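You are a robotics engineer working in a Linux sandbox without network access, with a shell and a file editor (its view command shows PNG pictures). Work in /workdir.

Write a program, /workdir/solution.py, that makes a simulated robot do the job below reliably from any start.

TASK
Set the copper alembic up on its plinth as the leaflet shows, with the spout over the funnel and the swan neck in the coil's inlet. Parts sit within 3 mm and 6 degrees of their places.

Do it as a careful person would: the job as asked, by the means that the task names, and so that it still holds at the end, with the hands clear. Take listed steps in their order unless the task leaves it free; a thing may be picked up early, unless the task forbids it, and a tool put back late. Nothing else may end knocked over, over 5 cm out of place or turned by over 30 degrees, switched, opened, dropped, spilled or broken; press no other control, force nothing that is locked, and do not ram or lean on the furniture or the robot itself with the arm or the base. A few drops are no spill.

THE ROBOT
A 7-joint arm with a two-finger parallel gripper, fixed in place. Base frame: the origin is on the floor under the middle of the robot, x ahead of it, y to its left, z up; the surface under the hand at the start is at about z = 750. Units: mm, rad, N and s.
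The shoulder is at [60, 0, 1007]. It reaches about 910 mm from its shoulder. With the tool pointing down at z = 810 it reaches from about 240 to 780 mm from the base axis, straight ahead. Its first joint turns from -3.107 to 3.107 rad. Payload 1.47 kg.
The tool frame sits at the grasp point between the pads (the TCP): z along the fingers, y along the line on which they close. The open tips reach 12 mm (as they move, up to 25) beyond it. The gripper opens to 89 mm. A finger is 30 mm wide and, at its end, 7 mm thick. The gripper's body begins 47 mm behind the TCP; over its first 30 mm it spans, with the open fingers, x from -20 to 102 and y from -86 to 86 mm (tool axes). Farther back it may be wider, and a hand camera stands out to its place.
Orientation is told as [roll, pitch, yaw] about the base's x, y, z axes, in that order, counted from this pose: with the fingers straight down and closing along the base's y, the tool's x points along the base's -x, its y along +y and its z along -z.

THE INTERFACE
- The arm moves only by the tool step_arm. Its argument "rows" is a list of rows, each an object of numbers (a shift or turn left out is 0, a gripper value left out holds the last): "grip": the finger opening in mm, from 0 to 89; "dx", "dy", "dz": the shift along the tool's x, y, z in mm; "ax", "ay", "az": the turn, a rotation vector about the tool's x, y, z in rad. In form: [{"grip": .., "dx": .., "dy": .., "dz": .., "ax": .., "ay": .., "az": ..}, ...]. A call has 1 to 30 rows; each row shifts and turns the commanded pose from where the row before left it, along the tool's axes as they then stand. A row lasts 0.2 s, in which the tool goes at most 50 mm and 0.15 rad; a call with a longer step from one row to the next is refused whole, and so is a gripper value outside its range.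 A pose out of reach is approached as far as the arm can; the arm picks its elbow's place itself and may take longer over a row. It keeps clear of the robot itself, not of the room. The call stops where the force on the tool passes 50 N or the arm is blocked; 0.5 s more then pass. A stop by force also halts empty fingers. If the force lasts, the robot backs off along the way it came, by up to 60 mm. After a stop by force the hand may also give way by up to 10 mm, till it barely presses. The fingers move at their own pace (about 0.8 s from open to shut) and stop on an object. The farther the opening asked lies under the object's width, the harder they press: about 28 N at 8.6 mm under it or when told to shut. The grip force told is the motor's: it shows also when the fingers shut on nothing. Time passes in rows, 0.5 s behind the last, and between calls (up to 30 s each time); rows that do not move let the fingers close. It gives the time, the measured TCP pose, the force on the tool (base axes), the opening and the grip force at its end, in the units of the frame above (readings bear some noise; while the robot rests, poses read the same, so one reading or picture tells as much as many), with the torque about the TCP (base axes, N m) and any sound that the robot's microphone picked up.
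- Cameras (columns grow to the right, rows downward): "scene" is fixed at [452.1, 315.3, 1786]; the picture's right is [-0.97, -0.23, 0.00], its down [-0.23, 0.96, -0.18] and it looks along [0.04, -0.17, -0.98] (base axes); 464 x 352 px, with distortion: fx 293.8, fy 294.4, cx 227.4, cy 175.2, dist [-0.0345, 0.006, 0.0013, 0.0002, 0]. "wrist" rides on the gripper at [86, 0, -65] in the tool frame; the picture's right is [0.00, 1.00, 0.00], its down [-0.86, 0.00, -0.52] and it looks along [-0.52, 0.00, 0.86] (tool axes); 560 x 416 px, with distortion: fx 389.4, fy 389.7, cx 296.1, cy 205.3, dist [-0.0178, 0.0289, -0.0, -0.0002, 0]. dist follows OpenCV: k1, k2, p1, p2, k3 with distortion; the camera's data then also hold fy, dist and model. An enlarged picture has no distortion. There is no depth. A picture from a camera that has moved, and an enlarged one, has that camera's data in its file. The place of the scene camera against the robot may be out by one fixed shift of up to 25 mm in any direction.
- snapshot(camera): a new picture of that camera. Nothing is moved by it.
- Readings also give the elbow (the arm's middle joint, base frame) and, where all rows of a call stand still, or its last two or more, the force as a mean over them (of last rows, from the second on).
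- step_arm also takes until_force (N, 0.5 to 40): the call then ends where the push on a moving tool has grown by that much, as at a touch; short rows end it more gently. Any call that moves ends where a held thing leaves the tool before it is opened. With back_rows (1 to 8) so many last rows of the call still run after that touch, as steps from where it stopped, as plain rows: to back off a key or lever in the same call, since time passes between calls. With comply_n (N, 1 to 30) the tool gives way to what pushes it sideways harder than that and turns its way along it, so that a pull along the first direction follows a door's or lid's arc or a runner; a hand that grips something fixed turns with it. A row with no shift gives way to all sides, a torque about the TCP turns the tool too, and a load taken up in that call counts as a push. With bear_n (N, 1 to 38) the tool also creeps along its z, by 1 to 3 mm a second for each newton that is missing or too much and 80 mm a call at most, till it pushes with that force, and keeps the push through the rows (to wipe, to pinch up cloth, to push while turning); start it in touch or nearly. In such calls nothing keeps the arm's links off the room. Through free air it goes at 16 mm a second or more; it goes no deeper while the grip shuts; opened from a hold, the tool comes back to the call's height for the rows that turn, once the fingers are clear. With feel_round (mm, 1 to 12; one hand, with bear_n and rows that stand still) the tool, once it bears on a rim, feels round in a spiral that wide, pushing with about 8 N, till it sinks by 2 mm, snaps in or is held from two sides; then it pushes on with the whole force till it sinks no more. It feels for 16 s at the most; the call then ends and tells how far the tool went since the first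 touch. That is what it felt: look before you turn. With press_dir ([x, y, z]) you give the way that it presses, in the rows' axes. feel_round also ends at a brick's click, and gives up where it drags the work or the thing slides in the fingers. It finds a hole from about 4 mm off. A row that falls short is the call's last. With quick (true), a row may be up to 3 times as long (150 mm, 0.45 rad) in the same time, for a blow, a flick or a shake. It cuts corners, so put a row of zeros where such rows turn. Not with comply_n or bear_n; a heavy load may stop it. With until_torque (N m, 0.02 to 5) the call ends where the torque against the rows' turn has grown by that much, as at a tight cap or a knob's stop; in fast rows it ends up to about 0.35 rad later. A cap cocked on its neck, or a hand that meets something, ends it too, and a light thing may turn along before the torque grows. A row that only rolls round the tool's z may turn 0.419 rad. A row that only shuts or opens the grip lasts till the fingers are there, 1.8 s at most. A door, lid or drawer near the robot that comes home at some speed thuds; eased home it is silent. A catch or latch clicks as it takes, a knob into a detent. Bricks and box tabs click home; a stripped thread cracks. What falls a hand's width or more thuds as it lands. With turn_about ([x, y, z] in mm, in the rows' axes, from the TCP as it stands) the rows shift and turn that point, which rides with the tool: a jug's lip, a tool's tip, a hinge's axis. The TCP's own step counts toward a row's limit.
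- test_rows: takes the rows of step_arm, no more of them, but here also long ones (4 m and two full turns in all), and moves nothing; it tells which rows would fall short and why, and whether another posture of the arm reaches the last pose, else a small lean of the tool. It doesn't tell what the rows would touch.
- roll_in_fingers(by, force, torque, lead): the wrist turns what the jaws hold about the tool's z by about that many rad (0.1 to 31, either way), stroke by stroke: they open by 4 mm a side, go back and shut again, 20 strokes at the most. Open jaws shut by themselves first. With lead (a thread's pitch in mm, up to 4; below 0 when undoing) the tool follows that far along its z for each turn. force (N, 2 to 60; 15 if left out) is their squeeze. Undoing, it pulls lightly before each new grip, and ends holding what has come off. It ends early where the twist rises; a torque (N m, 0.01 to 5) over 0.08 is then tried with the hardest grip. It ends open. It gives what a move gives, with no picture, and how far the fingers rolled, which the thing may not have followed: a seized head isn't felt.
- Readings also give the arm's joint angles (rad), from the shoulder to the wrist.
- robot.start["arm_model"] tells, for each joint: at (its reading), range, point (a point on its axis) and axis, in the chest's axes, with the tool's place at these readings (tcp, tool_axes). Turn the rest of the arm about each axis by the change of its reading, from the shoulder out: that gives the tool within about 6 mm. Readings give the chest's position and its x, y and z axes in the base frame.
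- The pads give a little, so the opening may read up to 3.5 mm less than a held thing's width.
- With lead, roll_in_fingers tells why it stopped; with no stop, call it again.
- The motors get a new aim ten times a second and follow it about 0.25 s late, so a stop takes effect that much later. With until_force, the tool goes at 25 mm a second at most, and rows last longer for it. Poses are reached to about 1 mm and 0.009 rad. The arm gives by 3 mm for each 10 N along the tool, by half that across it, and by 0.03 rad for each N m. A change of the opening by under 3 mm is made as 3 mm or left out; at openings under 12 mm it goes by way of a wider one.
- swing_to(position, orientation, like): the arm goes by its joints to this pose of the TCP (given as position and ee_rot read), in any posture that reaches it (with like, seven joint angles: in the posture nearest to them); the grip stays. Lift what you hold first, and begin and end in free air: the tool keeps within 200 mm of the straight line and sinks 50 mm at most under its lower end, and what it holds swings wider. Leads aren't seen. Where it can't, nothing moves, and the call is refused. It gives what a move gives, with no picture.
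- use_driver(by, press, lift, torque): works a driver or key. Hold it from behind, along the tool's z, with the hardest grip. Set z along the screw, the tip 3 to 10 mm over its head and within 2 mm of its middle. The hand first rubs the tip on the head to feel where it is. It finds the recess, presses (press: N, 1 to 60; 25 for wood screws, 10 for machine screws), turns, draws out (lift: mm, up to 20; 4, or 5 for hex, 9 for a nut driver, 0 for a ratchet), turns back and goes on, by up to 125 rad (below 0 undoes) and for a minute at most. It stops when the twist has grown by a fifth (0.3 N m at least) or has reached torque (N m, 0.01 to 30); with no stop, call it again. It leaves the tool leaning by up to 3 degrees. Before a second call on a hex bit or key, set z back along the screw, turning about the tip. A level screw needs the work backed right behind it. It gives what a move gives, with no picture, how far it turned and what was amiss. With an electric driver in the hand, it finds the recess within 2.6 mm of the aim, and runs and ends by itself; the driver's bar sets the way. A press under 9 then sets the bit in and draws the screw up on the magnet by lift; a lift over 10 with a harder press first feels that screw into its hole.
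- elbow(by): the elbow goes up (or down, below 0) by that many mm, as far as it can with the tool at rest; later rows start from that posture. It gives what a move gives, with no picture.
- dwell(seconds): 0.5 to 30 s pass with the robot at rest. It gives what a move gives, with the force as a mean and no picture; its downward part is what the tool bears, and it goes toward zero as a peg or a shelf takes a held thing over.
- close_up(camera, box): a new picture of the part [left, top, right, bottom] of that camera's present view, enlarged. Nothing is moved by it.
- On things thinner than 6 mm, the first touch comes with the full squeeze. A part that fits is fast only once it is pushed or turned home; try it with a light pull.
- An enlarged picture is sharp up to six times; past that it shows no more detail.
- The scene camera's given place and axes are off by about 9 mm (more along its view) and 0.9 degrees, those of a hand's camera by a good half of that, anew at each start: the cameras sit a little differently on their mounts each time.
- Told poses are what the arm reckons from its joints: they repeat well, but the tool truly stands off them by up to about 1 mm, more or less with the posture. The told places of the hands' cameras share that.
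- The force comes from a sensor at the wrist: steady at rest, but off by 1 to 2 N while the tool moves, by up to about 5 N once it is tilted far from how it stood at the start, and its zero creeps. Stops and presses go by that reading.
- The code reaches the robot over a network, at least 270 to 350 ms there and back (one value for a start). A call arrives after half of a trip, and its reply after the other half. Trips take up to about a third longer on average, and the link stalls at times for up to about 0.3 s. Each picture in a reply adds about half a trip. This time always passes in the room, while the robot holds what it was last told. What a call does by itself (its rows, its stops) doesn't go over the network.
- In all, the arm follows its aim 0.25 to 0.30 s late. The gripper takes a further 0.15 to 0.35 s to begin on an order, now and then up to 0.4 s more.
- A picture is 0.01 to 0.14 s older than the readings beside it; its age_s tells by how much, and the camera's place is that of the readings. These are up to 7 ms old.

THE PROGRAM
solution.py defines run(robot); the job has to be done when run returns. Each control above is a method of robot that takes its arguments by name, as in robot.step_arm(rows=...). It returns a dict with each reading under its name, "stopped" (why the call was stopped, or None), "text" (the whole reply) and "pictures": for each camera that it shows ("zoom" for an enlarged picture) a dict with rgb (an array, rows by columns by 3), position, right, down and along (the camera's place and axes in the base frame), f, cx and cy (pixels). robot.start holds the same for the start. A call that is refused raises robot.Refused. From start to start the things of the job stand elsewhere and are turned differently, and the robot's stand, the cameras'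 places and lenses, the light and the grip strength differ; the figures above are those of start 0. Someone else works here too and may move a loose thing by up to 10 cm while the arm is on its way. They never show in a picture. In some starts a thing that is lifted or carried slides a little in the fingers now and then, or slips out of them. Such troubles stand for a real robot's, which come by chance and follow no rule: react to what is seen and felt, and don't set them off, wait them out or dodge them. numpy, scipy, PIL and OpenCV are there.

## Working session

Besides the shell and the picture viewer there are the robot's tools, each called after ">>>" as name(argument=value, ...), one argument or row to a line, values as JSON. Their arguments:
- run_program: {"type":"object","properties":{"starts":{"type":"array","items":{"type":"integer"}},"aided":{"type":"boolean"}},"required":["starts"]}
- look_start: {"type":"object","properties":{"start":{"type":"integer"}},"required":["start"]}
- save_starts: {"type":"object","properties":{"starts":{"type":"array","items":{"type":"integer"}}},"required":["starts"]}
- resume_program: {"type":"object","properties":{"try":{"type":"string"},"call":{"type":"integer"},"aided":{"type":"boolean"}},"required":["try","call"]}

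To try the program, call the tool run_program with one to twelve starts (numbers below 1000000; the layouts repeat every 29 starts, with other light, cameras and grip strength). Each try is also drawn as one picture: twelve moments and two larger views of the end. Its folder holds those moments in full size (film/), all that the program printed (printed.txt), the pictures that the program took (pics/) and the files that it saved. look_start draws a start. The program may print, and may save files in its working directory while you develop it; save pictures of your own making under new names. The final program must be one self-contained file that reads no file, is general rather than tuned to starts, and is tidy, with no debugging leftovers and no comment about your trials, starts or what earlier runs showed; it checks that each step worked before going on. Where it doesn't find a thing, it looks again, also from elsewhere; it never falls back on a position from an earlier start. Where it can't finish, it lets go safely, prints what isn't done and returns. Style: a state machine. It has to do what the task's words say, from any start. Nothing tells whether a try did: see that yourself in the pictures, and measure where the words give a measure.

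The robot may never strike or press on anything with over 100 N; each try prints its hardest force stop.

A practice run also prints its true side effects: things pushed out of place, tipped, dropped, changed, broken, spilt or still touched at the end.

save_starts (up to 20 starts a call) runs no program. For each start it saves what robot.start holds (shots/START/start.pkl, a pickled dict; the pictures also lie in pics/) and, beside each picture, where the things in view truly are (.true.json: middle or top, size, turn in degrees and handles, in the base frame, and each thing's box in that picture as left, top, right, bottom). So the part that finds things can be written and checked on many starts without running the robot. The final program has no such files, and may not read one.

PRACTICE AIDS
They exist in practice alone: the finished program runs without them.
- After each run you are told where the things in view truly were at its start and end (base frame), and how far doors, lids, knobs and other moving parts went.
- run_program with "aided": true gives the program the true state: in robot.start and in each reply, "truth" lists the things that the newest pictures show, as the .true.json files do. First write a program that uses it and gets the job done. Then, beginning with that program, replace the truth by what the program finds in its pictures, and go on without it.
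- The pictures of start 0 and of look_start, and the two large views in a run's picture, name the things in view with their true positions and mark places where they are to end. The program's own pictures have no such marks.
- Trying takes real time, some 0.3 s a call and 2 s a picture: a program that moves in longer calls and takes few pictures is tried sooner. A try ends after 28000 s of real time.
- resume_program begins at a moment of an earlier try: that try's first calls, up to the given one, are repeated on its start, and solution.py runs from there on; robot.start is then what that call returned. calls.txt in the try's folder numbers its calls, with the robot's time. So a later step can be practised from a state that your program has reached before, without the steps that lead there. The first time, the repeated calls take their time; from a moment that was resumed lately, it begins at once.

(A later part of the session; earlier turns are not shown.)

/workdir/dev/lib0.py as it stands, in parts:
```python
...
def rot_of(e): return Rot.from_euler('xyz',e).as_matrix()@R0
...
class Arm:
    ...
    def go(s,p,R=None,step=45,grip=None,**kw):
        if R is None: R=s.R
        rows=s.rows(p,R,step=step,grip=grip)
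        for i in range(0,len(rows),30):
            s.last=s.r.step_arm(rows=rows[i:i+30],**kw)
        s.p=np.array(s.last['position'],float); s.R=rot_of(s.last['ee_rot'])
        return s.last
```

```bash
cd /workdir; ls -R runs/004_start3; cut -c1-900 runs/004_start3/printed.txt; cat runs/004_start3/calls.txt
```

```text
runs/004_start3:
calls.txt
film
film.png
pics
printed.txt
solution.py

runs/004_start3/film:
00_0s.png
01_0s.png
02_0s.png
03_5s.png
04_5s.png
05_5s.png
06_5s.png
07_5s.png
08_5s.png
09_7s.png
10_7s.png
11_7s.png

runs/004_start3/pics:
000_scene.json
000_scene.png
000_wrist.json
000_wrist.png
002_wrist.json
002_wrist.png
003_zoom.json
003_zoom.png
004_zoom.json
004_zoom.png
005_zoom.json
005_zoom.png
006_zoom.json
006_zoom.png
007_zoom.json
007_zoom.png
009_zoom.json
009_zoom.png
010_zoom.json
010_zoom.png
time_s: 2.7
position: [499.6, -120.5, 1000.0]
ee_rot: [0.002, -0.548, 0.004]
ft_force: [0.1, -0.4, 0.0]
torque: [0.04, 0.01, 0.04]
finger_gap: 88.8
gripper_force: 0.1
joint angles: [0.616, -0.609, -0.901, 2.51, -0.59, 0.555, -3.032]
elbow: [-31.1, -115.0, 1265.8]
joints allow a turn about the tool's z of: [6.283, -0.349]
chest position: [-0.0, 0.1, 1007.0]
chest axes: [[1.0, -0.0001, 0.0], [0.0001, 1.0, 0.0], [0.0, 0.0, 1.0]] ['stopped', 'text', 'time_s', 'position', 'ee_rot', 'ft_force', 'torque', 'finger_gap', 'gripper_force', 'joint angles', 'elbow', "joints allow a turn about the tool's z of", 'chest position', 'chest axes', 'truth', 'pictures'] [] 1.7124722003936768
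taken ['stopped', 'text', 'taken', 'truth', 'pictures']
1.98 times; it has an f, cx and cy of its own {'position': array([ 391.9, -121.1, 1010.3]), 'right': array([-3.4e-03,  1.0e+00, -6.0e-04]), 'down': array([0.4606, 0.0022, 0.8876]), 'along': array([ 0.8876,  0.0027, -0.4606]), 'f': 772.9, 'cx': 589.7, 'cy': 408.1, 'age_s': 0.046, 'rgb': (414, 560, 3)}
1.98 times; it has an f, cx and cy of its own {'position': array([ 391.9, -121. , 1010.3]), 'right': array([-3.4e-03,  1.0e+00, -6.0e-04]), 'down': array([0.4606, 0.0022, 0.8876]), 'along': array([ 0.8876,  0.0027, -0.4606]), 'f': 772.9, 'cx': 33.4, 'cy': 408.1, 'age_s': 0.033, 'rgb': (414, 560, 3)}
1.98 times; it has an f, cx and cy of its own {'position': array([ 391.9, -121. , 1010.3]), 'right': array([-3.4e-03,  1.0e+00, -5.0e-04]), 'down': array([0.4606, 0.0021, 0.8876]), 'along': array([ 0.8876,  0.0027, -0.4606]), 'f': 772.9, 'cx': 589.7, 'cy': -5.5, 'age_s': 0.031, 'rgb': (414, 560, 3)}
1.98 times; it has an f, cx and cy of its own {'position': array([ 391.9, -121. , 1010.3]), 'right': array([-3.4e-03,  1.0e+00, -5.0e-04]), 'down': array([0.4606, 0.0021, 0.8876]), 'along': array([ 0.8876,  0.0027, -0.4606]), 'f': 772.9, 'cx': 33.4, 'cy': -5.5, 'age_s': 0.018, 'rgb': (414, 560, 3)}
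1.98 times; it has an f, cx and cy of its own {'position': array([ 391.9, -121. , 1010.3]), 'right': array([-3.4e-03,  1.0e+00, -5.0e-04]), 'down': array([0.4606, 0.0021, 0.8876]), 'along': array([ 0.8876,  0.0028, -0.4606]), 'f': 772.9, 'cx': 311.9, 'cy': 201.3, 'age_s': 0.016, 'rgb': (414, 560, 3)}
6.90 times; it has an f, cx and cy of its own {'position': array([ 391.9, -121. , 1010.3]), 'right': array([-3.4e-03,  1.0e+00, -5.0e-04]), 'down': array([0.4606, 0.0021, 0.8876]), 'along': array([ 0.8876,  0.0028, -0.4606]), 'f': 2686.2, 'cx': 391.0, 'cy': 174.3, 'age_s': 0.037, 'rgb': (414, 560, 3)}
2.49 times; it has an f, cx and cy of its own {'position': array([ 328.2,  -94.7, 1795.9]), 'right': array([ 0.2393, -0.9709,  0.    ]), 'down': array([-0.9366, -0.2308, -0.2637]), 'along': array([ 0.256 ,  0.0631, -0.9646]), 'f': 876.0, 'cx': 22.9, 'cy': 392.1, 'age_s': 0.03, 'rgb': (354, 464, 3)}
{'stopped': None, 'text': 'would fall short: row 1 (row 1: joint 7 at its end (1 is at the shoulder); short by 63.0 mm and 0.0 rad; no clear posture reaches the last pose from here; it does with the tool turned by [0.0, -0.524, 0.0] rad about the base axes)', 'would fall short': 'row 1 (row 1: joint 7 at its end (1 is at the shoulder); short by 63.0 mm and 0.0 rad; no clear posture reaches the last pose from here; it does with the tool turned by [0.0, -0.524, 0.0] rad about the base axes)', 'truth': [{'name': 'spirit burner', 'centre': [856.0, 120.0, 770.0], 'size': [40.0, 40.0, 41.0], 'yaw': -178.0, 'tilt': 0, 'foot_top_z': [750.0, 791.0]}, {'name': 'stove ring', 'centre': [422.0, 379.0, 783.0], 'size': [58.0, 58.0, 52.0], 'yaw': 161.0, 'tilt': 18, 'foot_top_z': [747.0, 820.0]}, {'name': 'copper boiler', 'centre': [580.0, 319.0, 792.0], 'size': [86.0, 86.0, 67.0], 'yaw': 14.0, 'tilt':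 0
1 2.7 s step_arm
2 3.0 s snapshot
3 3.5 s close_up
4 4.0 s close_up
5 4.5 s close_up
6 5.0 s close_up
7 5.5 s close_up
8 6.0 s close_up
9 6.5 s close_up
10 7.0 s test_rows
```

View /workdir/runs/004_start3/film.png

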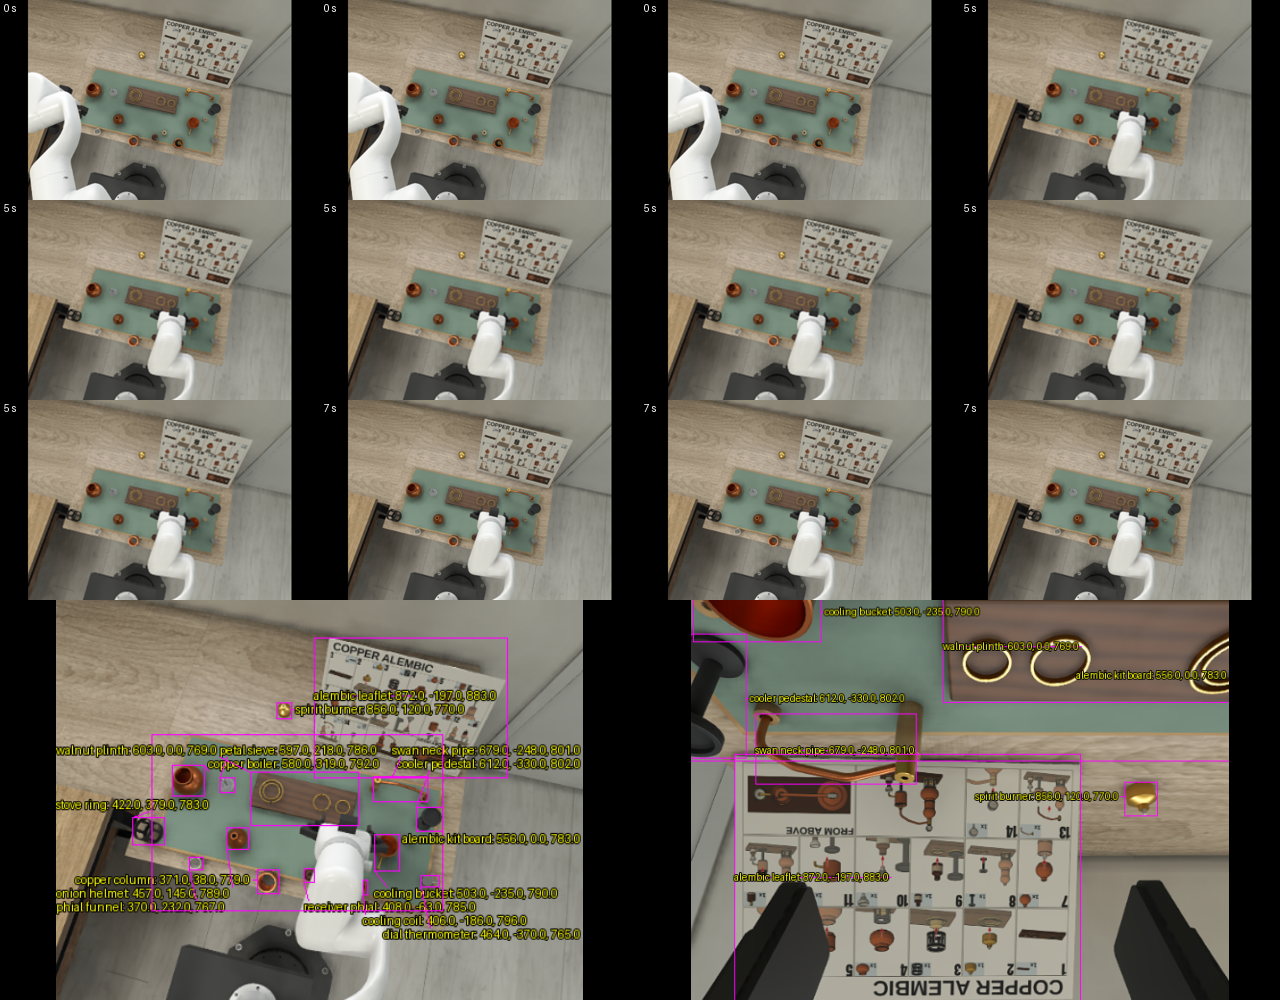

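```bash
cd /workdir; cat dev/lib0.py > solution.py; cat >> solution.py <<'E'
def proj(c,P):
    d=np.asarray(P,float)-c['position']
    return np.array([c['cx']+c['f']*d@c['right']/(d@c['along']),c['cy']+c['f']*d@c['down']/(d@c['along'])])
def run(robot):
    a=Arm(robot)
    r=a.go([620,-190,1130],rot_of([0,-0.65,0]))
    print(r['text'])
    c=robot.snapshot(camera='wrist')['pictures']['wrist']
    zs=[]
    for y in range(0,290,72):
        for x in range(60,520,96):
            r=robot.close_up(camera='wrist',box=[x,y,x+100,y+75])
            zs.append(r['pictures']['zoom'])
    pickle.dump((c,zs),open('leaf.pkl','wb'))
E
```

```text
(no output)
```

>>> run_program(
  starts=[3],
)

```text
start 3: the program ran to its end; ended at 17 s after 27 calls; force stops 0; side effects: none; picture: runs/005_start3/film.png
truly, at the start (base frame, mm): spirit burner middle [856.0, 120.0, 770.0], turned -178.0 degrees; stove ring middle [422.0, 379.0, 783.0], turned 161.0 degrees; copper boiler middle [580.0, 319.0, 792.0], turned 14.0 degrees; copper column middle [371.0, 38.0, 779.0], turned 40.0 degrees; petal sieve middle [597.0, 218.0, 786.0], turned -121.0 degrees; onion helmet middle [457.0, 145.0, 789.0], turned -115.0 degrees; cooler pedestal middle [612.0, -330.0, 802.0], turned -3.0 degrees; receiver phial middle [408.0, -63.0, 785.0], turned 7.0 degrees; phial funnel middle [370.0, 232.0, 767.0], turned -164.0 degrees; cooling bucket middle [503.0, -235.0, 790.0], turned 174.0 degrees; cooling coil middle [406.0, -186.0, 796.0], turned -144.0 degrees; swan neck pipe middle [679.0, -248.0, 801.0], turned -90.0 degrees; dial thermometer middle [464.0, -370.0, 765.0], turned -173.0 degrees; alembic kit board middle [556.0, 0.0, 783.0], turned -90.0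 degrees; walnut plinth middle [603.0, 0.0, 769.0], turned -90.0 degrees
truly, at the end (base frame, mm): spirit burner middle [856.0, 120.0, 770.0], turned -178.0 degrees; stove ring middle [422.0, 379.0, 783.0], turned 161.0 degrees; copper boiler middle [580.0, 319.0, 792.0], turned 14.0 degrees; copper column middle [371.0, 38.0, 779.0], turned 40.0 degrees; petal sieve middle [597.0, 218.0, 786.0], turned -121.0 degrees; onion helmet middle [457.0, 145.0, 789.0], turned -115.0 degrees; receiver phial middle [408.0, -63.0, 785.0], turned 7.0 degrees; phial funnel middle [370.0, 232.0, 767.0], turned -164.0 degrees; cooling coil middle [406.0, -186.0, 796.0], turned -144.0 degrees; alembic leaflet middle [872.0, -197.0, 883.0], turned -92.0 degrees; walnut plinth middle [603.0, 0.0, 769.0], turned -90.0 degrees; alembic kit board middle [556.0, 0.0, 783.0], turned -90.0 degrees
time_s: 3.9
position: [620.2, -188.0, 1130.4]
ee_rot: [0.002, -0.651, -0.003]
ft_force: [-0.1, -0.7, -0.4]
torque: [0.07, -0.04, 0.09]
finger_gap: 88.8
gripper_force: 0.1
joint angles: [1.276, -0.635, -1.333, 1.859, -0.672, 0.826, -3.051]
elbow: [60.9, -172.0, 1249.8]
joints allow a turn about the tool's z of: [6.283, -0.175]
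chest position: [-0.0, 0.1, 1007.0]
chest axes: [[1.0, 0.0, 0.0], [0.0, 1.0, 0.0], [0.0, 0.0, 1.0]]
```

```bash
cd /workdir; ls runs/005_start3; cat > dev/stitch.py <<'E'
import pickle,numpy as np,cv2,sys
c,zs=pickle.load(open(sys.argv[1],'rb'))
S=5.0
W,H=int(560*S),int(416*S)
M=np.zeros((H,W,3),np.uint8)
for z in zs:
    k=S*c['f']/z['f']
    A=np.array([[k,0,S*c['cx']-k*z['cx']],[0,k,S*c['cy']-k*z['cy']]])
    w=cv2.warpAffine(z['rgb'],A,(W,H),flags=cv2.INTER_AREA)
    m=cv2.warpAffine(np.full(z['rgb'].shape[:2],255,np.uint8),A,(W,H))>254
    M[m]=w[m]
M=M[::-1,::-1,::-1]
cv2.imwrite('view/leaf.png',M)
cv2.imwrite('view/leaf_s.png',cv2.resize(M,None,fx=0.5,fy=0.5,interpolation=cv2.INTER_AREA))
E
python3 dev/stitch.py runs/005_start3/leaf.pkl
```

```text
calls.txt
film
film.png
leaf.pkl
pics
printed.txt
solution.py
```

View /workdir/view/leaf_s.png

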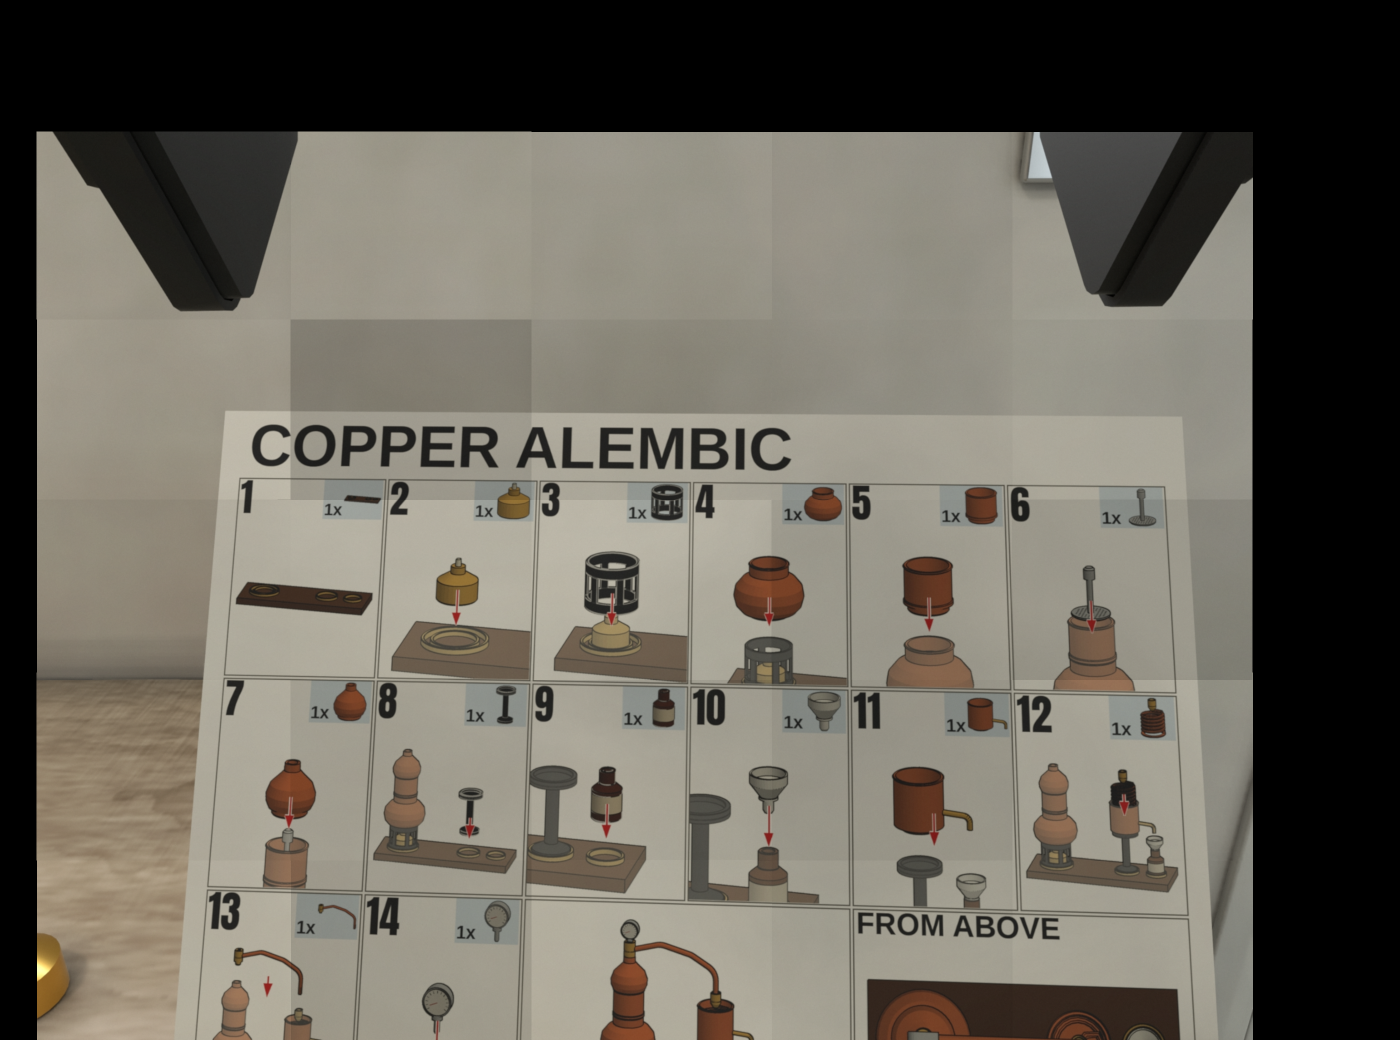

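```bash
cd /workdir; cat >> dev/lib0.py <<'E'
def proj(c,P):
    d=np.asarray(P,float)-c['position']
    return np.array([c['cx']+c['f']*d@c['right']/(d@c['along']),c['cy']+c['f']*d@c['down']/(d@c['along'])])
def zoom_at(robot,c,P,half):
    u=proj(c,P); dist=(np.asarray(P,float)-c['position'])@c['along']
    h=half*c['f']/dist
    box=[u[0]-h*1.35,u[1]-h,u[0]+h*1.35,u[1]+h]
    box=[int(max(0,box[0])),int(max(0,box[1])),int(min(560,box[2])),int(min(416,box[3]))]
    return robot.close_up(camera='wrist',box=box)['pictures']['zoom']
E
cat dev/lib0.py > solution.py; cat >> solution.py <<'E'
def run(robot):
    a=Arm(robot)
    out=[]
    for y in (-110,-290):
        r=a.go([690,y,990],rot_of([0,-0.5,0]))
        print(r['text'])
        c=robot.snapshot(camera='wrist')['pictures']['wrist']
        zs=[]
        for v in range(30,290,90):
            for x in range(50,490,122):
                r=robot.close_up(camera='wrist',box=[x,v,x+126,v+94])
                zs.append(r['pictures']['zoom'])
        pickle.dump((c,zs),open(f'leaf{-y}.pkl','wb'))
E
```

```text
(no output)
```

>>> run_program(
  starts=[3],
  aided=true,
)

```text
start 3: the program ran to its end; ended at 20 s after 28 calls; force stops 0; side effects: none; picture: runs/006_start3/film.png
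truly, at the start (base frame, mm): spirit burner middle [856.0, 120.0, 770.0], turned -178.0 degrees; stove ring middle [422.0, 379.0, 783.0], turned 161.0 degrees; copper boiler middle [580.0, 319.0, 792.0], turned 14.0 degrees; copper column middle [371.0, 38.0, 779.0], turned 40.0 degrees; petal sieve middle [597.0, 218.0, 786.0], turned -121.0 degrees; onion helmet middle [457.0, 145.0, 789.0], turned -115.0 degrees; cooler pedestal middle [612.0, -330.0, 802.0], turned -3.0 degrees; receiver phial middle [408.0, -63.0, 785.0], turned 7.0 degrees; phial funnel middle [370.0, 232.0, 767.0], turned -164.0 degrees; cooling bucket middle [503.0, -235.0, 790.0], turned 174.0 degrees; cooling coil middle [406.0, -186.0, 796.0], turned -144.0 degrees; swan neck pipe middle [679.0, -248.0, 801.0], turned -90.0 degrees; dial thermometer middle [464.0, -370.0, 765.0], turned -173.0 degrees; alembic kit board middle [556.0, 0.0, 783.0], turned -90.0 degrees; walnut plinth middle [603.0, 0.0, 769.0], turned -90.0 degrees
truly, at the end (base frame, mm): spirit burner middle [856.0, 120.0, 770.0], turned -178.0 degrees; stove ring middle [422.0, 379.0, 783.0], turned 161.0 degrees; copper boiler middle [580.0, 319.0, 792.0], turned 14.0 degrees; copper column middle [371.0, 38.0, 779.0], turned 40.0 degrees; petal sieve middle [597.0, 218.0, 786.0], turned -121.0 degrees; onion helmet middle [457.0, 145.0, 789.0], turned -115.0 degrees; cooler pedestal middle [612.0, -330.0, 802.0], turned -3.0 degrees; receiver phial middle [408.0, -63.0, 785.0], turned 7.0 degrees; phial funnel middle [370.0, 232.0, 767.0], turned -164.0 degrees; cooling bucket middle [503.0, -235.0, 790.0], turned 174.0 degrees; cooling coil middle [406.0, -186.0, 796.0], turned -144.0 degrees; swan neck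 pipe middle [679.0, -248.0, 801.0], turned -90.0 degrees; dial thermometer middle [464.0, -370.0, 765.0], turned -173.0 degrees; alembic leaflet middle [872.0, -197.0, 883.0], turned -92.0 degrees; walnut plinth middle [603.0, 0.0, 769.0], turned -90.0 degrees; alembic kit board middle [556.0, 0.0, 783.0], turned -90.0 degrees
time_s: 4.4
position: [690.6, -108.7, 990.7]
ee_rot: [-0.002, -0.496, 0.002]
ft_force: [0.2, -0.3, 0.1]
torque: [0.04, 0.01, 0.04]
finger_gap: 88.8
gripper_force: 0.1
joint angles: [1.918, -0.565, -1.929, 1.813, -0.707, 0.689, -2.887]
elbow: [164.9, -146.0, 1243.8]
joints allow a turn about the tool's z of: [6.283, -0.349]
chest position: [0.1, 0.1, 1007.0]
chest axes: [[1.0, 0.0, -0.0001], [0.0, 1.0, 0.0], [0.0001, 0.0, 1.0]]
time_s: 13.5
position: [690.1, -290.3, 989.2]
ee_rot: [0.0, -0.504, 0.0]
ft_force: [0.0, -0.6, -0.3]
torque: [0.06, -0.02, 0.05]
finger_gap: 88.8
gripper_force: 0.0
joint angles: [1.747, -1.119, -1.613, 1.475, -1.155, 1.072, -3.06]
elbow: [158.1, -251.2, 1133.1]
joints allow a turn about the tool's z of: [6.283, 0.0]
chest position: [-0.0, 0.1, 1007.0]
chest axes: [[1.0, 0.0, 0.0], [0.0, 1.0, 0.0], [0.0, 0.0, 1.0]]
```

```bash
cd /workdir; d=$(ls -d runs/*start3 | tail -1); python3 dev/stitch.py $d/leaf110.pkl; python3 -c "
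import cv2
a=cv2.imread('view/leaf.png');cv2.imwrite('view/leafA.png',cv2.resize(a[550:1950,100:2550],None,fx=.7,fy=.7,interpolation=cv2.INTER_AREA))"; python3 dev/stitch.py $d/leaf290.pkl; python3 -c "
import cv2
a=cv2.imread('view/leaf.png');cv2.imwrite('view/leafB.png',cv2.resize(a[550:1950,100:2550],None,fx=.7,fy=.7,interpolation=cv2.INTER_AREA))"
```

```text
(no output)
```

View /workdir/view/leafA.png

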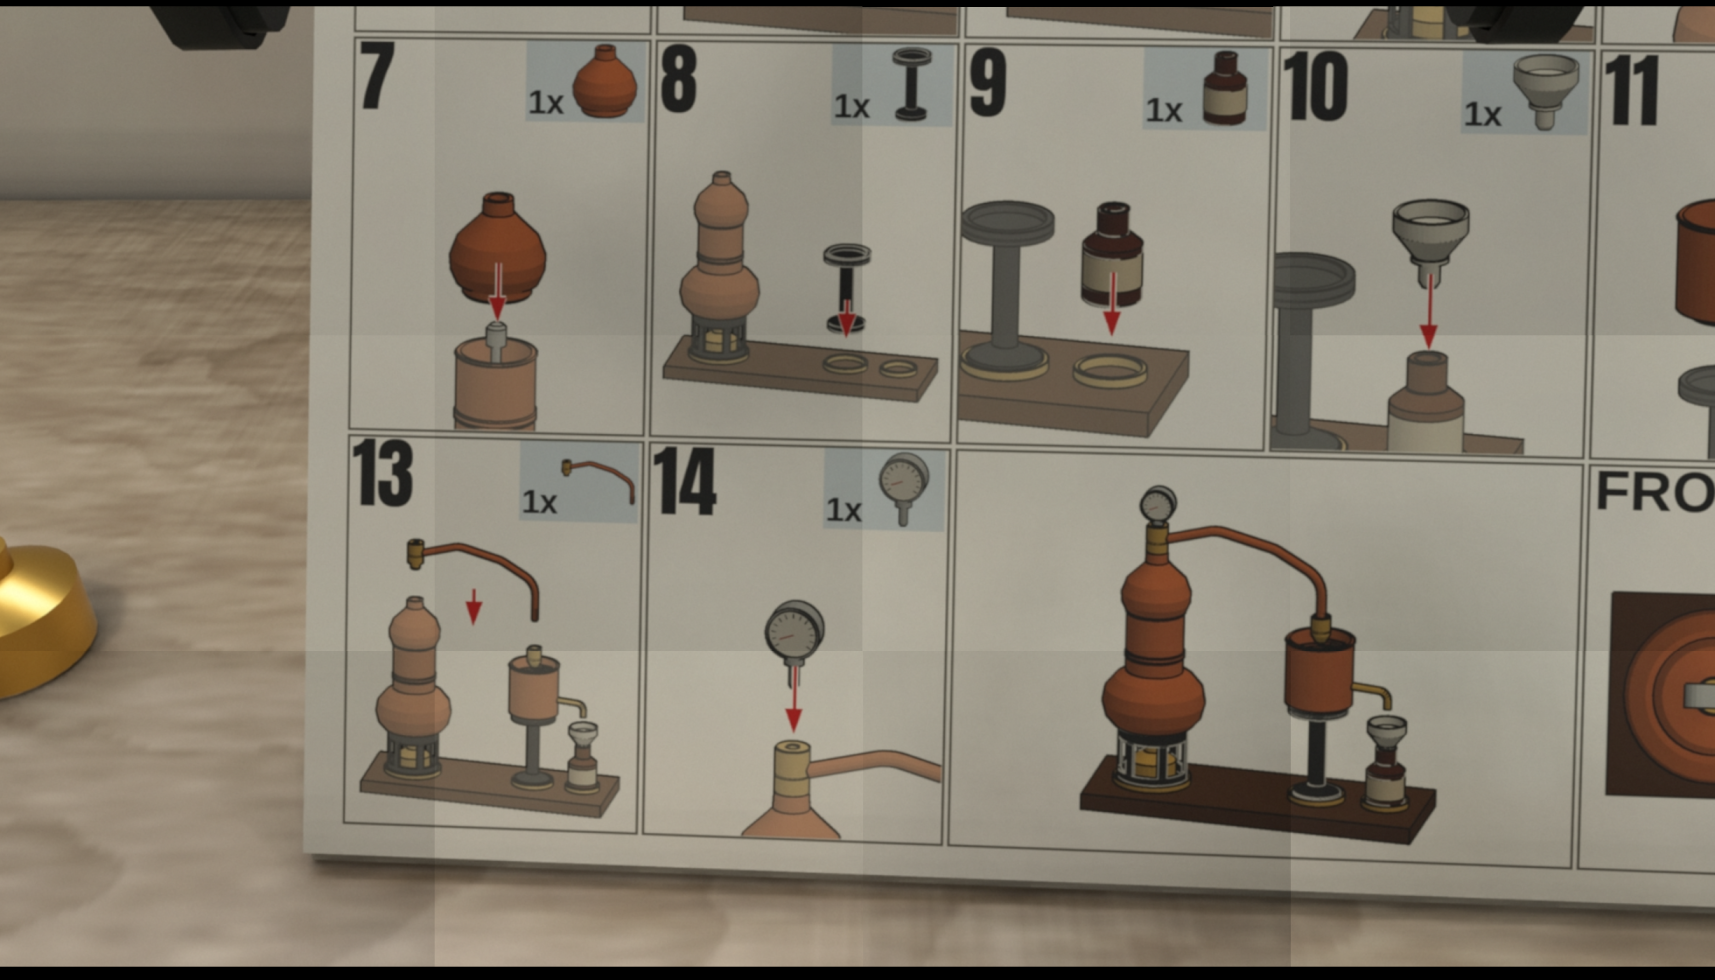

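View /workdir/view/leafB.png

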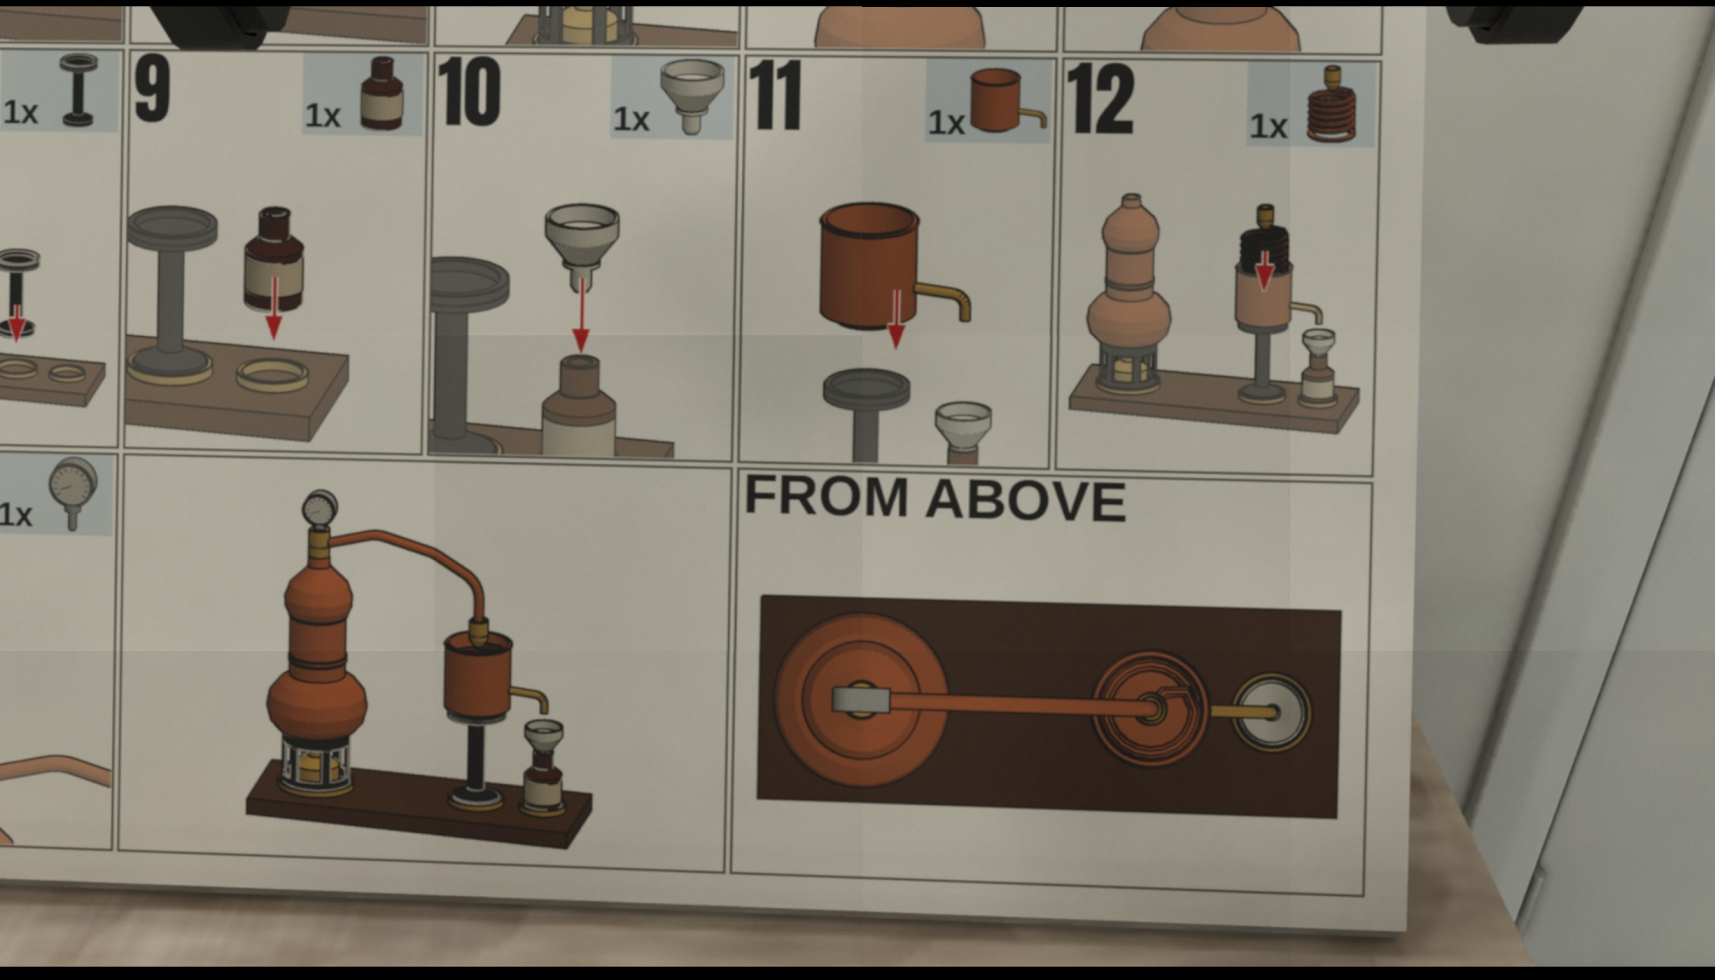

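```bash
cd /workdir; python3 - <<'E'
import json,pickle,numpy as np,collections
T={}
for s in range(40):
    t={}
    for c in('wrist','scene'):
        for x in json.load(open(f'shots/{s}/pics/000_{c}.true.json'))['things']: t[x['name']]=x
    T[s]=t
names=collections.Counter(n for t in T.values() for n in t); print(names)
short=lambda n:n.split()[-1][:4] if n!='swan neck pipe' else 'swan'
for s in range(40):
    t=T[s]; d=pickle.load(open(f'shots/{s}/start.pkl','rb'))
    pl=t.get('walnut plinth'); lf=t.get('alembic leaflet')
    o=f"{s} pl {pl and pl['centre'][:2]} {pl and pl['yaw']} lf {lf and (lf['centre'][:2],lf['yaw'])} th {t.get('dial thermometer',{}).get('tilt')} |"
    for n,x in t.items():
        if x['size'][0]<100:
            r=np.hypot(*x['centre'][:2])
            if x['tilt'] not in(0,90) or r>790 or r<380 or (x['tilt']==90 and 'therm' not in n): o+=f" {short(n)}(r{r:.0f},t{x['tilt']})"
    print(o.replace('.0',''))
P=np.array([np.array(x['centre'][:2])-t['walnut plinth']['centre'][:2] for t in T.values() if 'walnut plinth' in t for n,x in t.items() if x['size'][0]<100])
print(P.min(0),P.max(0))
A=np.array([x['centre'][:2] for t in T.values() for n,x in t.items() if x['size'][0]<100]); print(A.min(0),A.max(0),np.hypot(*A.T).max())
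E
```

```text
Counter({'spirit burner': 40, 'stove ring': 40, 'copper boiler': 40, 'copper column': 40, 'petal sieve': 40, 'onion helmet': 40, 'cooler pedestal': 40, 'receiver phial': 40, 'phial funnel': 40, 'cooling bucket': 40, 'cooling coil': 40, 'swan neck pipe': 40, 'dial thermometer': 40, 'alembic kit board': 31, 'walnut plinth': 26, 'alembic leaflet': 2})
0 pl [653, 100] -90 lf None th 90 | colu(r744,t18) helm(r815,t0) coil(r424,t13)
1 pl [554, 0] -90 lf None th 0 | buck(r612,t19) coil(r369,t19)
2 pl None None lf None th 90 | burn(r581,t21) boil(r805,t12) siev(r522,t17) helm(r868,t0) funn(r812,t0)
3 pl [603, 0] -90 lf None th 90 | burn(r864,t0) ring(r567,t18) colu(r373,t17)
4 pl [703, 0] -90 lf None th 90 | burn(r479,t20) ring(r654,t16) siev(r493,t22) helm(r866,t15)
5 pl [553, 0] -90 lf ([806, -186], -87) th 90 | phia(r380,t0) buck(r584,t4)
6 pl [604, -50] -90 lf None th 90 | burn(r383,t20) helm(r798,t106) coil(r439,t18)
7 pl None None lf None th 90 | boil(r839,t0) siev(r575,t17) helm(r872,t16)
8 pl [604, 0] -90 lf None th 90 | siev(r370,t14) coil(r384,t19)
9 pl [603, 0] -90 lf None th 90 | siev(r767,t16)
10 pl [603, 100] -90 lf None th 90 | burn(r531,t20) ring(r793,t0) boil(r775,t4) siev(r364,t13)
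11 pl [553, 0] -90 lf None th 90 | siev(r315,t14) phia(r370,t0)
12 pl None None lf None th 90 | ring(r662,t12) colu(r467,t18) funn(r496,t66)
13 pl [553, 50] -90 lf None th 90 | boil(r672,t18) siev(r345,t19) phia(r376,t0) buck(r360,t0) coil(r376,t19)
14 pl None None lf None th 90 | colu(r753,t17) helm(r857,t121)
15 pl None None lf None th 90 | helm(r899,t0)
16 pl None None lf None th 90 | siev(r437,t23)
17 pl [603, 50] -90 lf None th 90 | burn(r658,t25) boil(r793,t0)
18 pl [603, 0] -90 lf None th 90 | burn(r804,t0) funn(r434,t66)
19 pl [603, 100] -90 lf None th 0 | boil(r805,t0) colu(r521,t17) phia(r372,t0)
20 pl None None lf None th 90 | colu(r521,t15) ther(r349,t90)
21 pl [653, 50] -90 lf None th 90 | burn(r768,t23) ring(r717,t10) colu(r839,t0) helm(r810,t0)
22 pl None None lf None th 90 | siev(r418,t15)
23 pl [462, 321] -45 lf None th 90 | helm(r698,t15) funn(r373,t0) buck(r671,t5)
24 pl None None lf None th 90 | burn(r489,t17) siev(r472,t17) ther(r853,t90)
25 pl None None lf None th 90 | ring(r653,t12) funn(r497,t66) coil(r538,t15)
26 pl [603, 100] -90 lf None th 99 | colu(r872,t91) siev(r388,t20) ther(r603,t99)
27 pl [391, 391] -45 lf ([712, 453], -47) th 90 | ring(r583,t14) colu(r702,t17) funn(r356,t0) buck(r577,t14)
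28 pl [654, 0] -90 lf None th 90 | colu(r832,t0) buck(r709,t28) coil(r539,t18)
29 pl None None lf None th 90 | colu(r744,t18) helm(r815,t0) coil(r424,t13)
30 pl [554, 0] -90 lf None th 0 | buck(r612,t19) coil(r369,t19)
31 pl [753, 50] -90 lf None th 90 | burn(r581,t21) boil(r805,t12) siev(r522,t17) helm(r868,t0) funn(r812,t0)
32 pl [603, 0] -90 lf None th 90 | burn(r864,t0) ring(r567,t18) colu(r373,t17)
33 pl [703, 0] -90 lf None th 90 | burn(r479,t20) ring(r654,t16) siev(r493,t22) helm(r866,t15)
34 pl None None lf None th 90 | phia(r380,t0) buck(r584,t4)
35 pl [604, -50] -90 lf None th 90 | burn(r383,t20) helm(r798,t106) coil(r439,t18)
36 pl None None lf None th 90 | boil(r839,t0) siev(r575,t17) helm(r872,t16)
37 pl [604, 0] -90 lf None th 90 | siev(r370,t14) coil(r384,t19)
38 pl None None lf None th 90 | siev(r767,t16)
39 pl [603, 100] -90 lf None th 90 | burn(r531,t20) ring(r793,t0) boil(r775,t4) siev(r364,t13)
[-373. -398.] [259. 402.]
[  35. -446.] [884. 672.] 898.7213138676527
```

```bash
cd /workdir
python3 - <<'E'
import pickle,numpy as np
from scipy.spatial.transform import Rotation as Rot
np.set_printoptions(precision=3,suppress=True,linewidth=200)
for s in (0,1,2,23,27):
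    d=pickle.load(open(f'shots/{s}/start.pkl','rb')); m=d['arm_model']
    P=np.array(m['point']);A=np.array(m['axis']);A/=np.linalg.norm(A,axis=1)[:,None];q=np.array(m['at'])
    tcp=np.array(m['tcp']);T=np.array(m['tool_axes']).T
    for i in range(6,-1,-1):
        R=Rot.from_rotvec(-q[i]*A[i]).as_matrix()
        for j in range(i+1,7): P[j]=P[i]+R@(P[j]-P[i]);A[j]=R@A[j]
        tcp=P[i]+R@(tcp-P[i]);T=R@T
    print(s,d['chest position'],d['position'],d['ee_rot'],d['joint angles']); 
    if s<2: print(np.c_[P,A]);print(tcp,T.ravel())
import json
for s in range(29):
    d=pickle.load(open(f'shots/{s}/start.pkl','rb')); c=d['pictures']['scene'];w=d['pictures']['wrist']
    print(s,d['chest position'][2],np.round(d['position']),d['ee_rot'][2],np.round(c['position']),c['along'].round(2),c['f'],w['f'],w['cx'],w['cy'],w['rgb'].shape[:2])
E
```

```text
0 [-0.0, 0.0, 1007.2] [381.1, 97.7, 1107.7] [0.0, -0.002, 0.0] [1.253, -0.651, -0.642, 2.066, -0.374, 1.62, -2.443]
[[ 60.      0.      0.      0.      0.      1.   ]
 [ 60.      0.      0.      0.      1.      0.   ]
 [ 59.976  -0.009 293.042   0.     -0.      1.   ]
 [112.496   0.082 293.001  -0.      1.      0.   ]
 [ 34.987   0.025 635.533  -0.     -0.      1.   ]
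 [ 34.987   0.025 635.533  -0.      1.      0.   ]
 [-40.95   -0.029 732.514   0.     -0.      1.   ]]
[-40.943  -0.131 882.315] [-1.  0.  0. -0. -1. -0.  0. -0.  1.]
1 [0.1, -0.0, 1007.0] [418.1, -8.4, 1052.2] [0.002, -0.002, 0.0] [-1.405, -0.902, 0.906, 2.143, 0.67, 1.642, 2.461]
[[ 60.      0.      0.      0.      0.      1.   ]
 [ 60.      0.      0.     -0.      1.      0.   ]
 [ 60.039  -0.01  292.961   0.     -0.      1.   ]
 [112.529  -0.061 292.981  -0.      1.     -0.   ]
 [ 35.109   0.012 635.515   0.     -0.      1.   ]
 [ 35.109   0.012 635.515   0.      1.      0.   ]
 [-40.844  -0.04  732.472   0.     -0.      1.   ]]
[-40.749  -0.125 882.273] [-1. -0.  0.  0. -1. -0.  0. -0.  1.]
2 [0.1, 0.0, 1007.0] [428.3, -241.7, 1017.8] [0.0, 0.0, 0.002] [-0.62, -0.124, 0.037, 2.032, 0.003, 1.236, 2.555]
23 [-0.1, 0.1, 1007.0] [389.4, 186.0, 1077.3] [0.0, 0.0, 0.0] [1.159, -0.403, -0.517, 2.063, -0.197, 1.436, -2.438]
27 [-0.0, 0.1, 1006.9] [436.6, 258.9, 1042.8] [0.0, 0.0, 0.0] [0.592, -0.077, 0.01, 1.908, 0.0, 1.311, -2.539]
0 1007.2 [ 381.   98. 1108.] 0.0 [ 452.  315. 1786.] [ 0.04 -0.17 -0.98] 293.8 389.4 296.1 205.3 (416, 560)
1 1007.0 [ 418.   -8. 1052.] 0.0 [ 314.   -8. 1768.] [ 0.2  -0.03 -0.98] 396.8 389.4 296.1 205.3 (416, 560)
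2 1007.0 [ 428. -242. 1018.] 0.002 [ 362.  -67. 1768.] [ 0.2   0.13 -0.97] 323.2 389.4 296.1 205.3 (416, 560)
3 1007.0 [ 419.  263. 1064.] 0.0 [ 328.  -95. 1796.] [ 0.26  0.06 -0.96] 351.6 389.4 296.1 205.3 (416, 560)
4 1007.0 [ 532.  -46. 1038.] 0.0 [ 217.   43. 2167.] [ 0.3  -0.09 -0.95] 461.3 389.4 296.1 205.3 (416, 560)
5 1007.1 [ 450. -109. 1022.] 0.0 [ 255. -119. 1793.] [ 0.2   0.07 -0.98] 332.7 389.4 296.1 205.3 (416, 560)
6 1007.0 [ 453.   96. 1032.] 0.002 [ 283. -224. 1752.] [ 0.27  0.16 -0.95] 431.4 389.4 296.1 205.3 (416, 560)
7 1006.8 [ 343.  162. 1017.] 0.002 [ 499. -236. 1788.] [ 0.15  0.22 -0.96] 268.7 389.4 296.1 205.3 (416, 560)
8 1006.8 [ 405.  -69. 1101.] 0.001 [ 243.   16. 1796.] [ 0.32 -0.12 -0.94] 359.6 389.4 296.1 205.3 (416, 560)
9 1007.0 [ 430. -165. 1106.] 0.0 [ 311.  250. 1743.] [ 0.16 -0.34 -0.93] 373.4 389.4 296.1 205.3 (416, 560)
10 1006.9 [ 377.  105. 1107.] 0.002 [ 135.  116. 2121.] [ 0.25  0.   -0.97] 461.3 389.4 296.1 205.3 (416, 560)
11 1007.0 [ 370.  128. 1083.] 0.002 [   3. -617. 1386.] [ 0.52  0.61 -0.6 ] 403.8 389.4 296.1 205.3 (416, 560)
12 1007.1 [ 347. -378. 1079.] 0.002 [ 265. -132. 1816.] [ 0.16  0.08 -0.98] 369.2 389.4 296.1 205.3 (416, 560)
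13 1007.0 [ 387.   62. 1055.] 0.0 [  90.  -91. 2113.] [ 0.28  0.12 -0.95] 461.3 389.4 296.1 205.3 (416, 560)
14 1007.1 [ 275.  321. 1056.] 0.0 [ 353. -122. 1775.] [ 0.21  0.2  -0.96] 341.0 389.4 296.1 205.3 (416, 560)
15 1007.1 [ 388.   48. 1096.] 0.0 [ 474. -305. 1772.] [ 0.2   0.25 -0.95] 335.4 389.4 296.1 205.3 (416, 560)
16 1006.9 [ 267. -352. 1021.] 0.0 [ 407. -271. 1763.] [ 0.12  0.25 -0.96] 329.9 389.4 296.1 205.3 (416, 560)
17 1007.0 [ 460.  -45. 1005.] 0.0 [ 186.   53. 2124.] [ 0.27  0.02 -0.96] 461.3 389.4 296.1 205.3 (416, 560)
18 1006.8 [ 345.  171. 1084.] 0.0 [ 343. -264. 1758.] [ 0.21  0.19 -0.96] 263.9 389.4 296.1 205.3 (416, 560)
19 1007.0 [ 417.  201. 1027.] 0.0 [ 362.   62. 1824.] [ 0.1   0.01 -0.99] 371.1 389.4 296.1 205.3 (416, 560)
20 1007.0 [ 426. -322. 1022.] 0.002 [  86.  654. 1566.] [ 0.35 -0.56 -0.75] 334.3 389.4 296.1 205.3 (416, 560)
21 1007.0 [ 433.  312. 1027.] -0.003 [ 243. -240. 2127.] [ 0.24  0.14 -0.96] 428.8 389.4 296.1 205.3 (416, 560)
22 1006.7 [ 292. -229. 1004.] 0.0 [ 421. -169. 1814.] [ 0.14  0.1  -0.99] 256.8 389.4 296.1 205.3 (416, 560)
23 1007.0 [ 389.  186. 1077.] 0.0 [  91.  197. 2112.] [ 0.25  0.04 -0.97] 461.3 389.4 296.1 205.3 (416, 560)
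24 1007.0 [ 418.  333. 1040.] -0.003 [ 428. -270. 1749.] [ 0.16  0.27 -0.95] 381.5 389.4 296.1 205.3 (416, 560)
25 1007.2 [ 264. -308. 1030.] 0.0 [ 396.  -69. 1797.] [ 0.14 -0.03 -0.99] 314.9 389.4 296.1 205.3 (416, 560)
26 1007.1 [ 358.  121. 1058.] 0.0 [ 361.  174. 1776.] [ 0.2  -0.09 -0.98] 363.6 389.4 296.1 205.3 (416, 560)
27 1006.9 [ 437.  259. 1043.] 0.0 [-316.  548. 1487.] [ 0.66 -0.25 -0.71] 346.0 389.4 296.1 205.3 (416, 560)
28 1007.0 [ 432. -165. 1050.] -0.002 [ 394.  -74. 1824.] [ 0.18  0.05 -0.98] 373.4 389.4 296.1 205.3 (416, 560)
```

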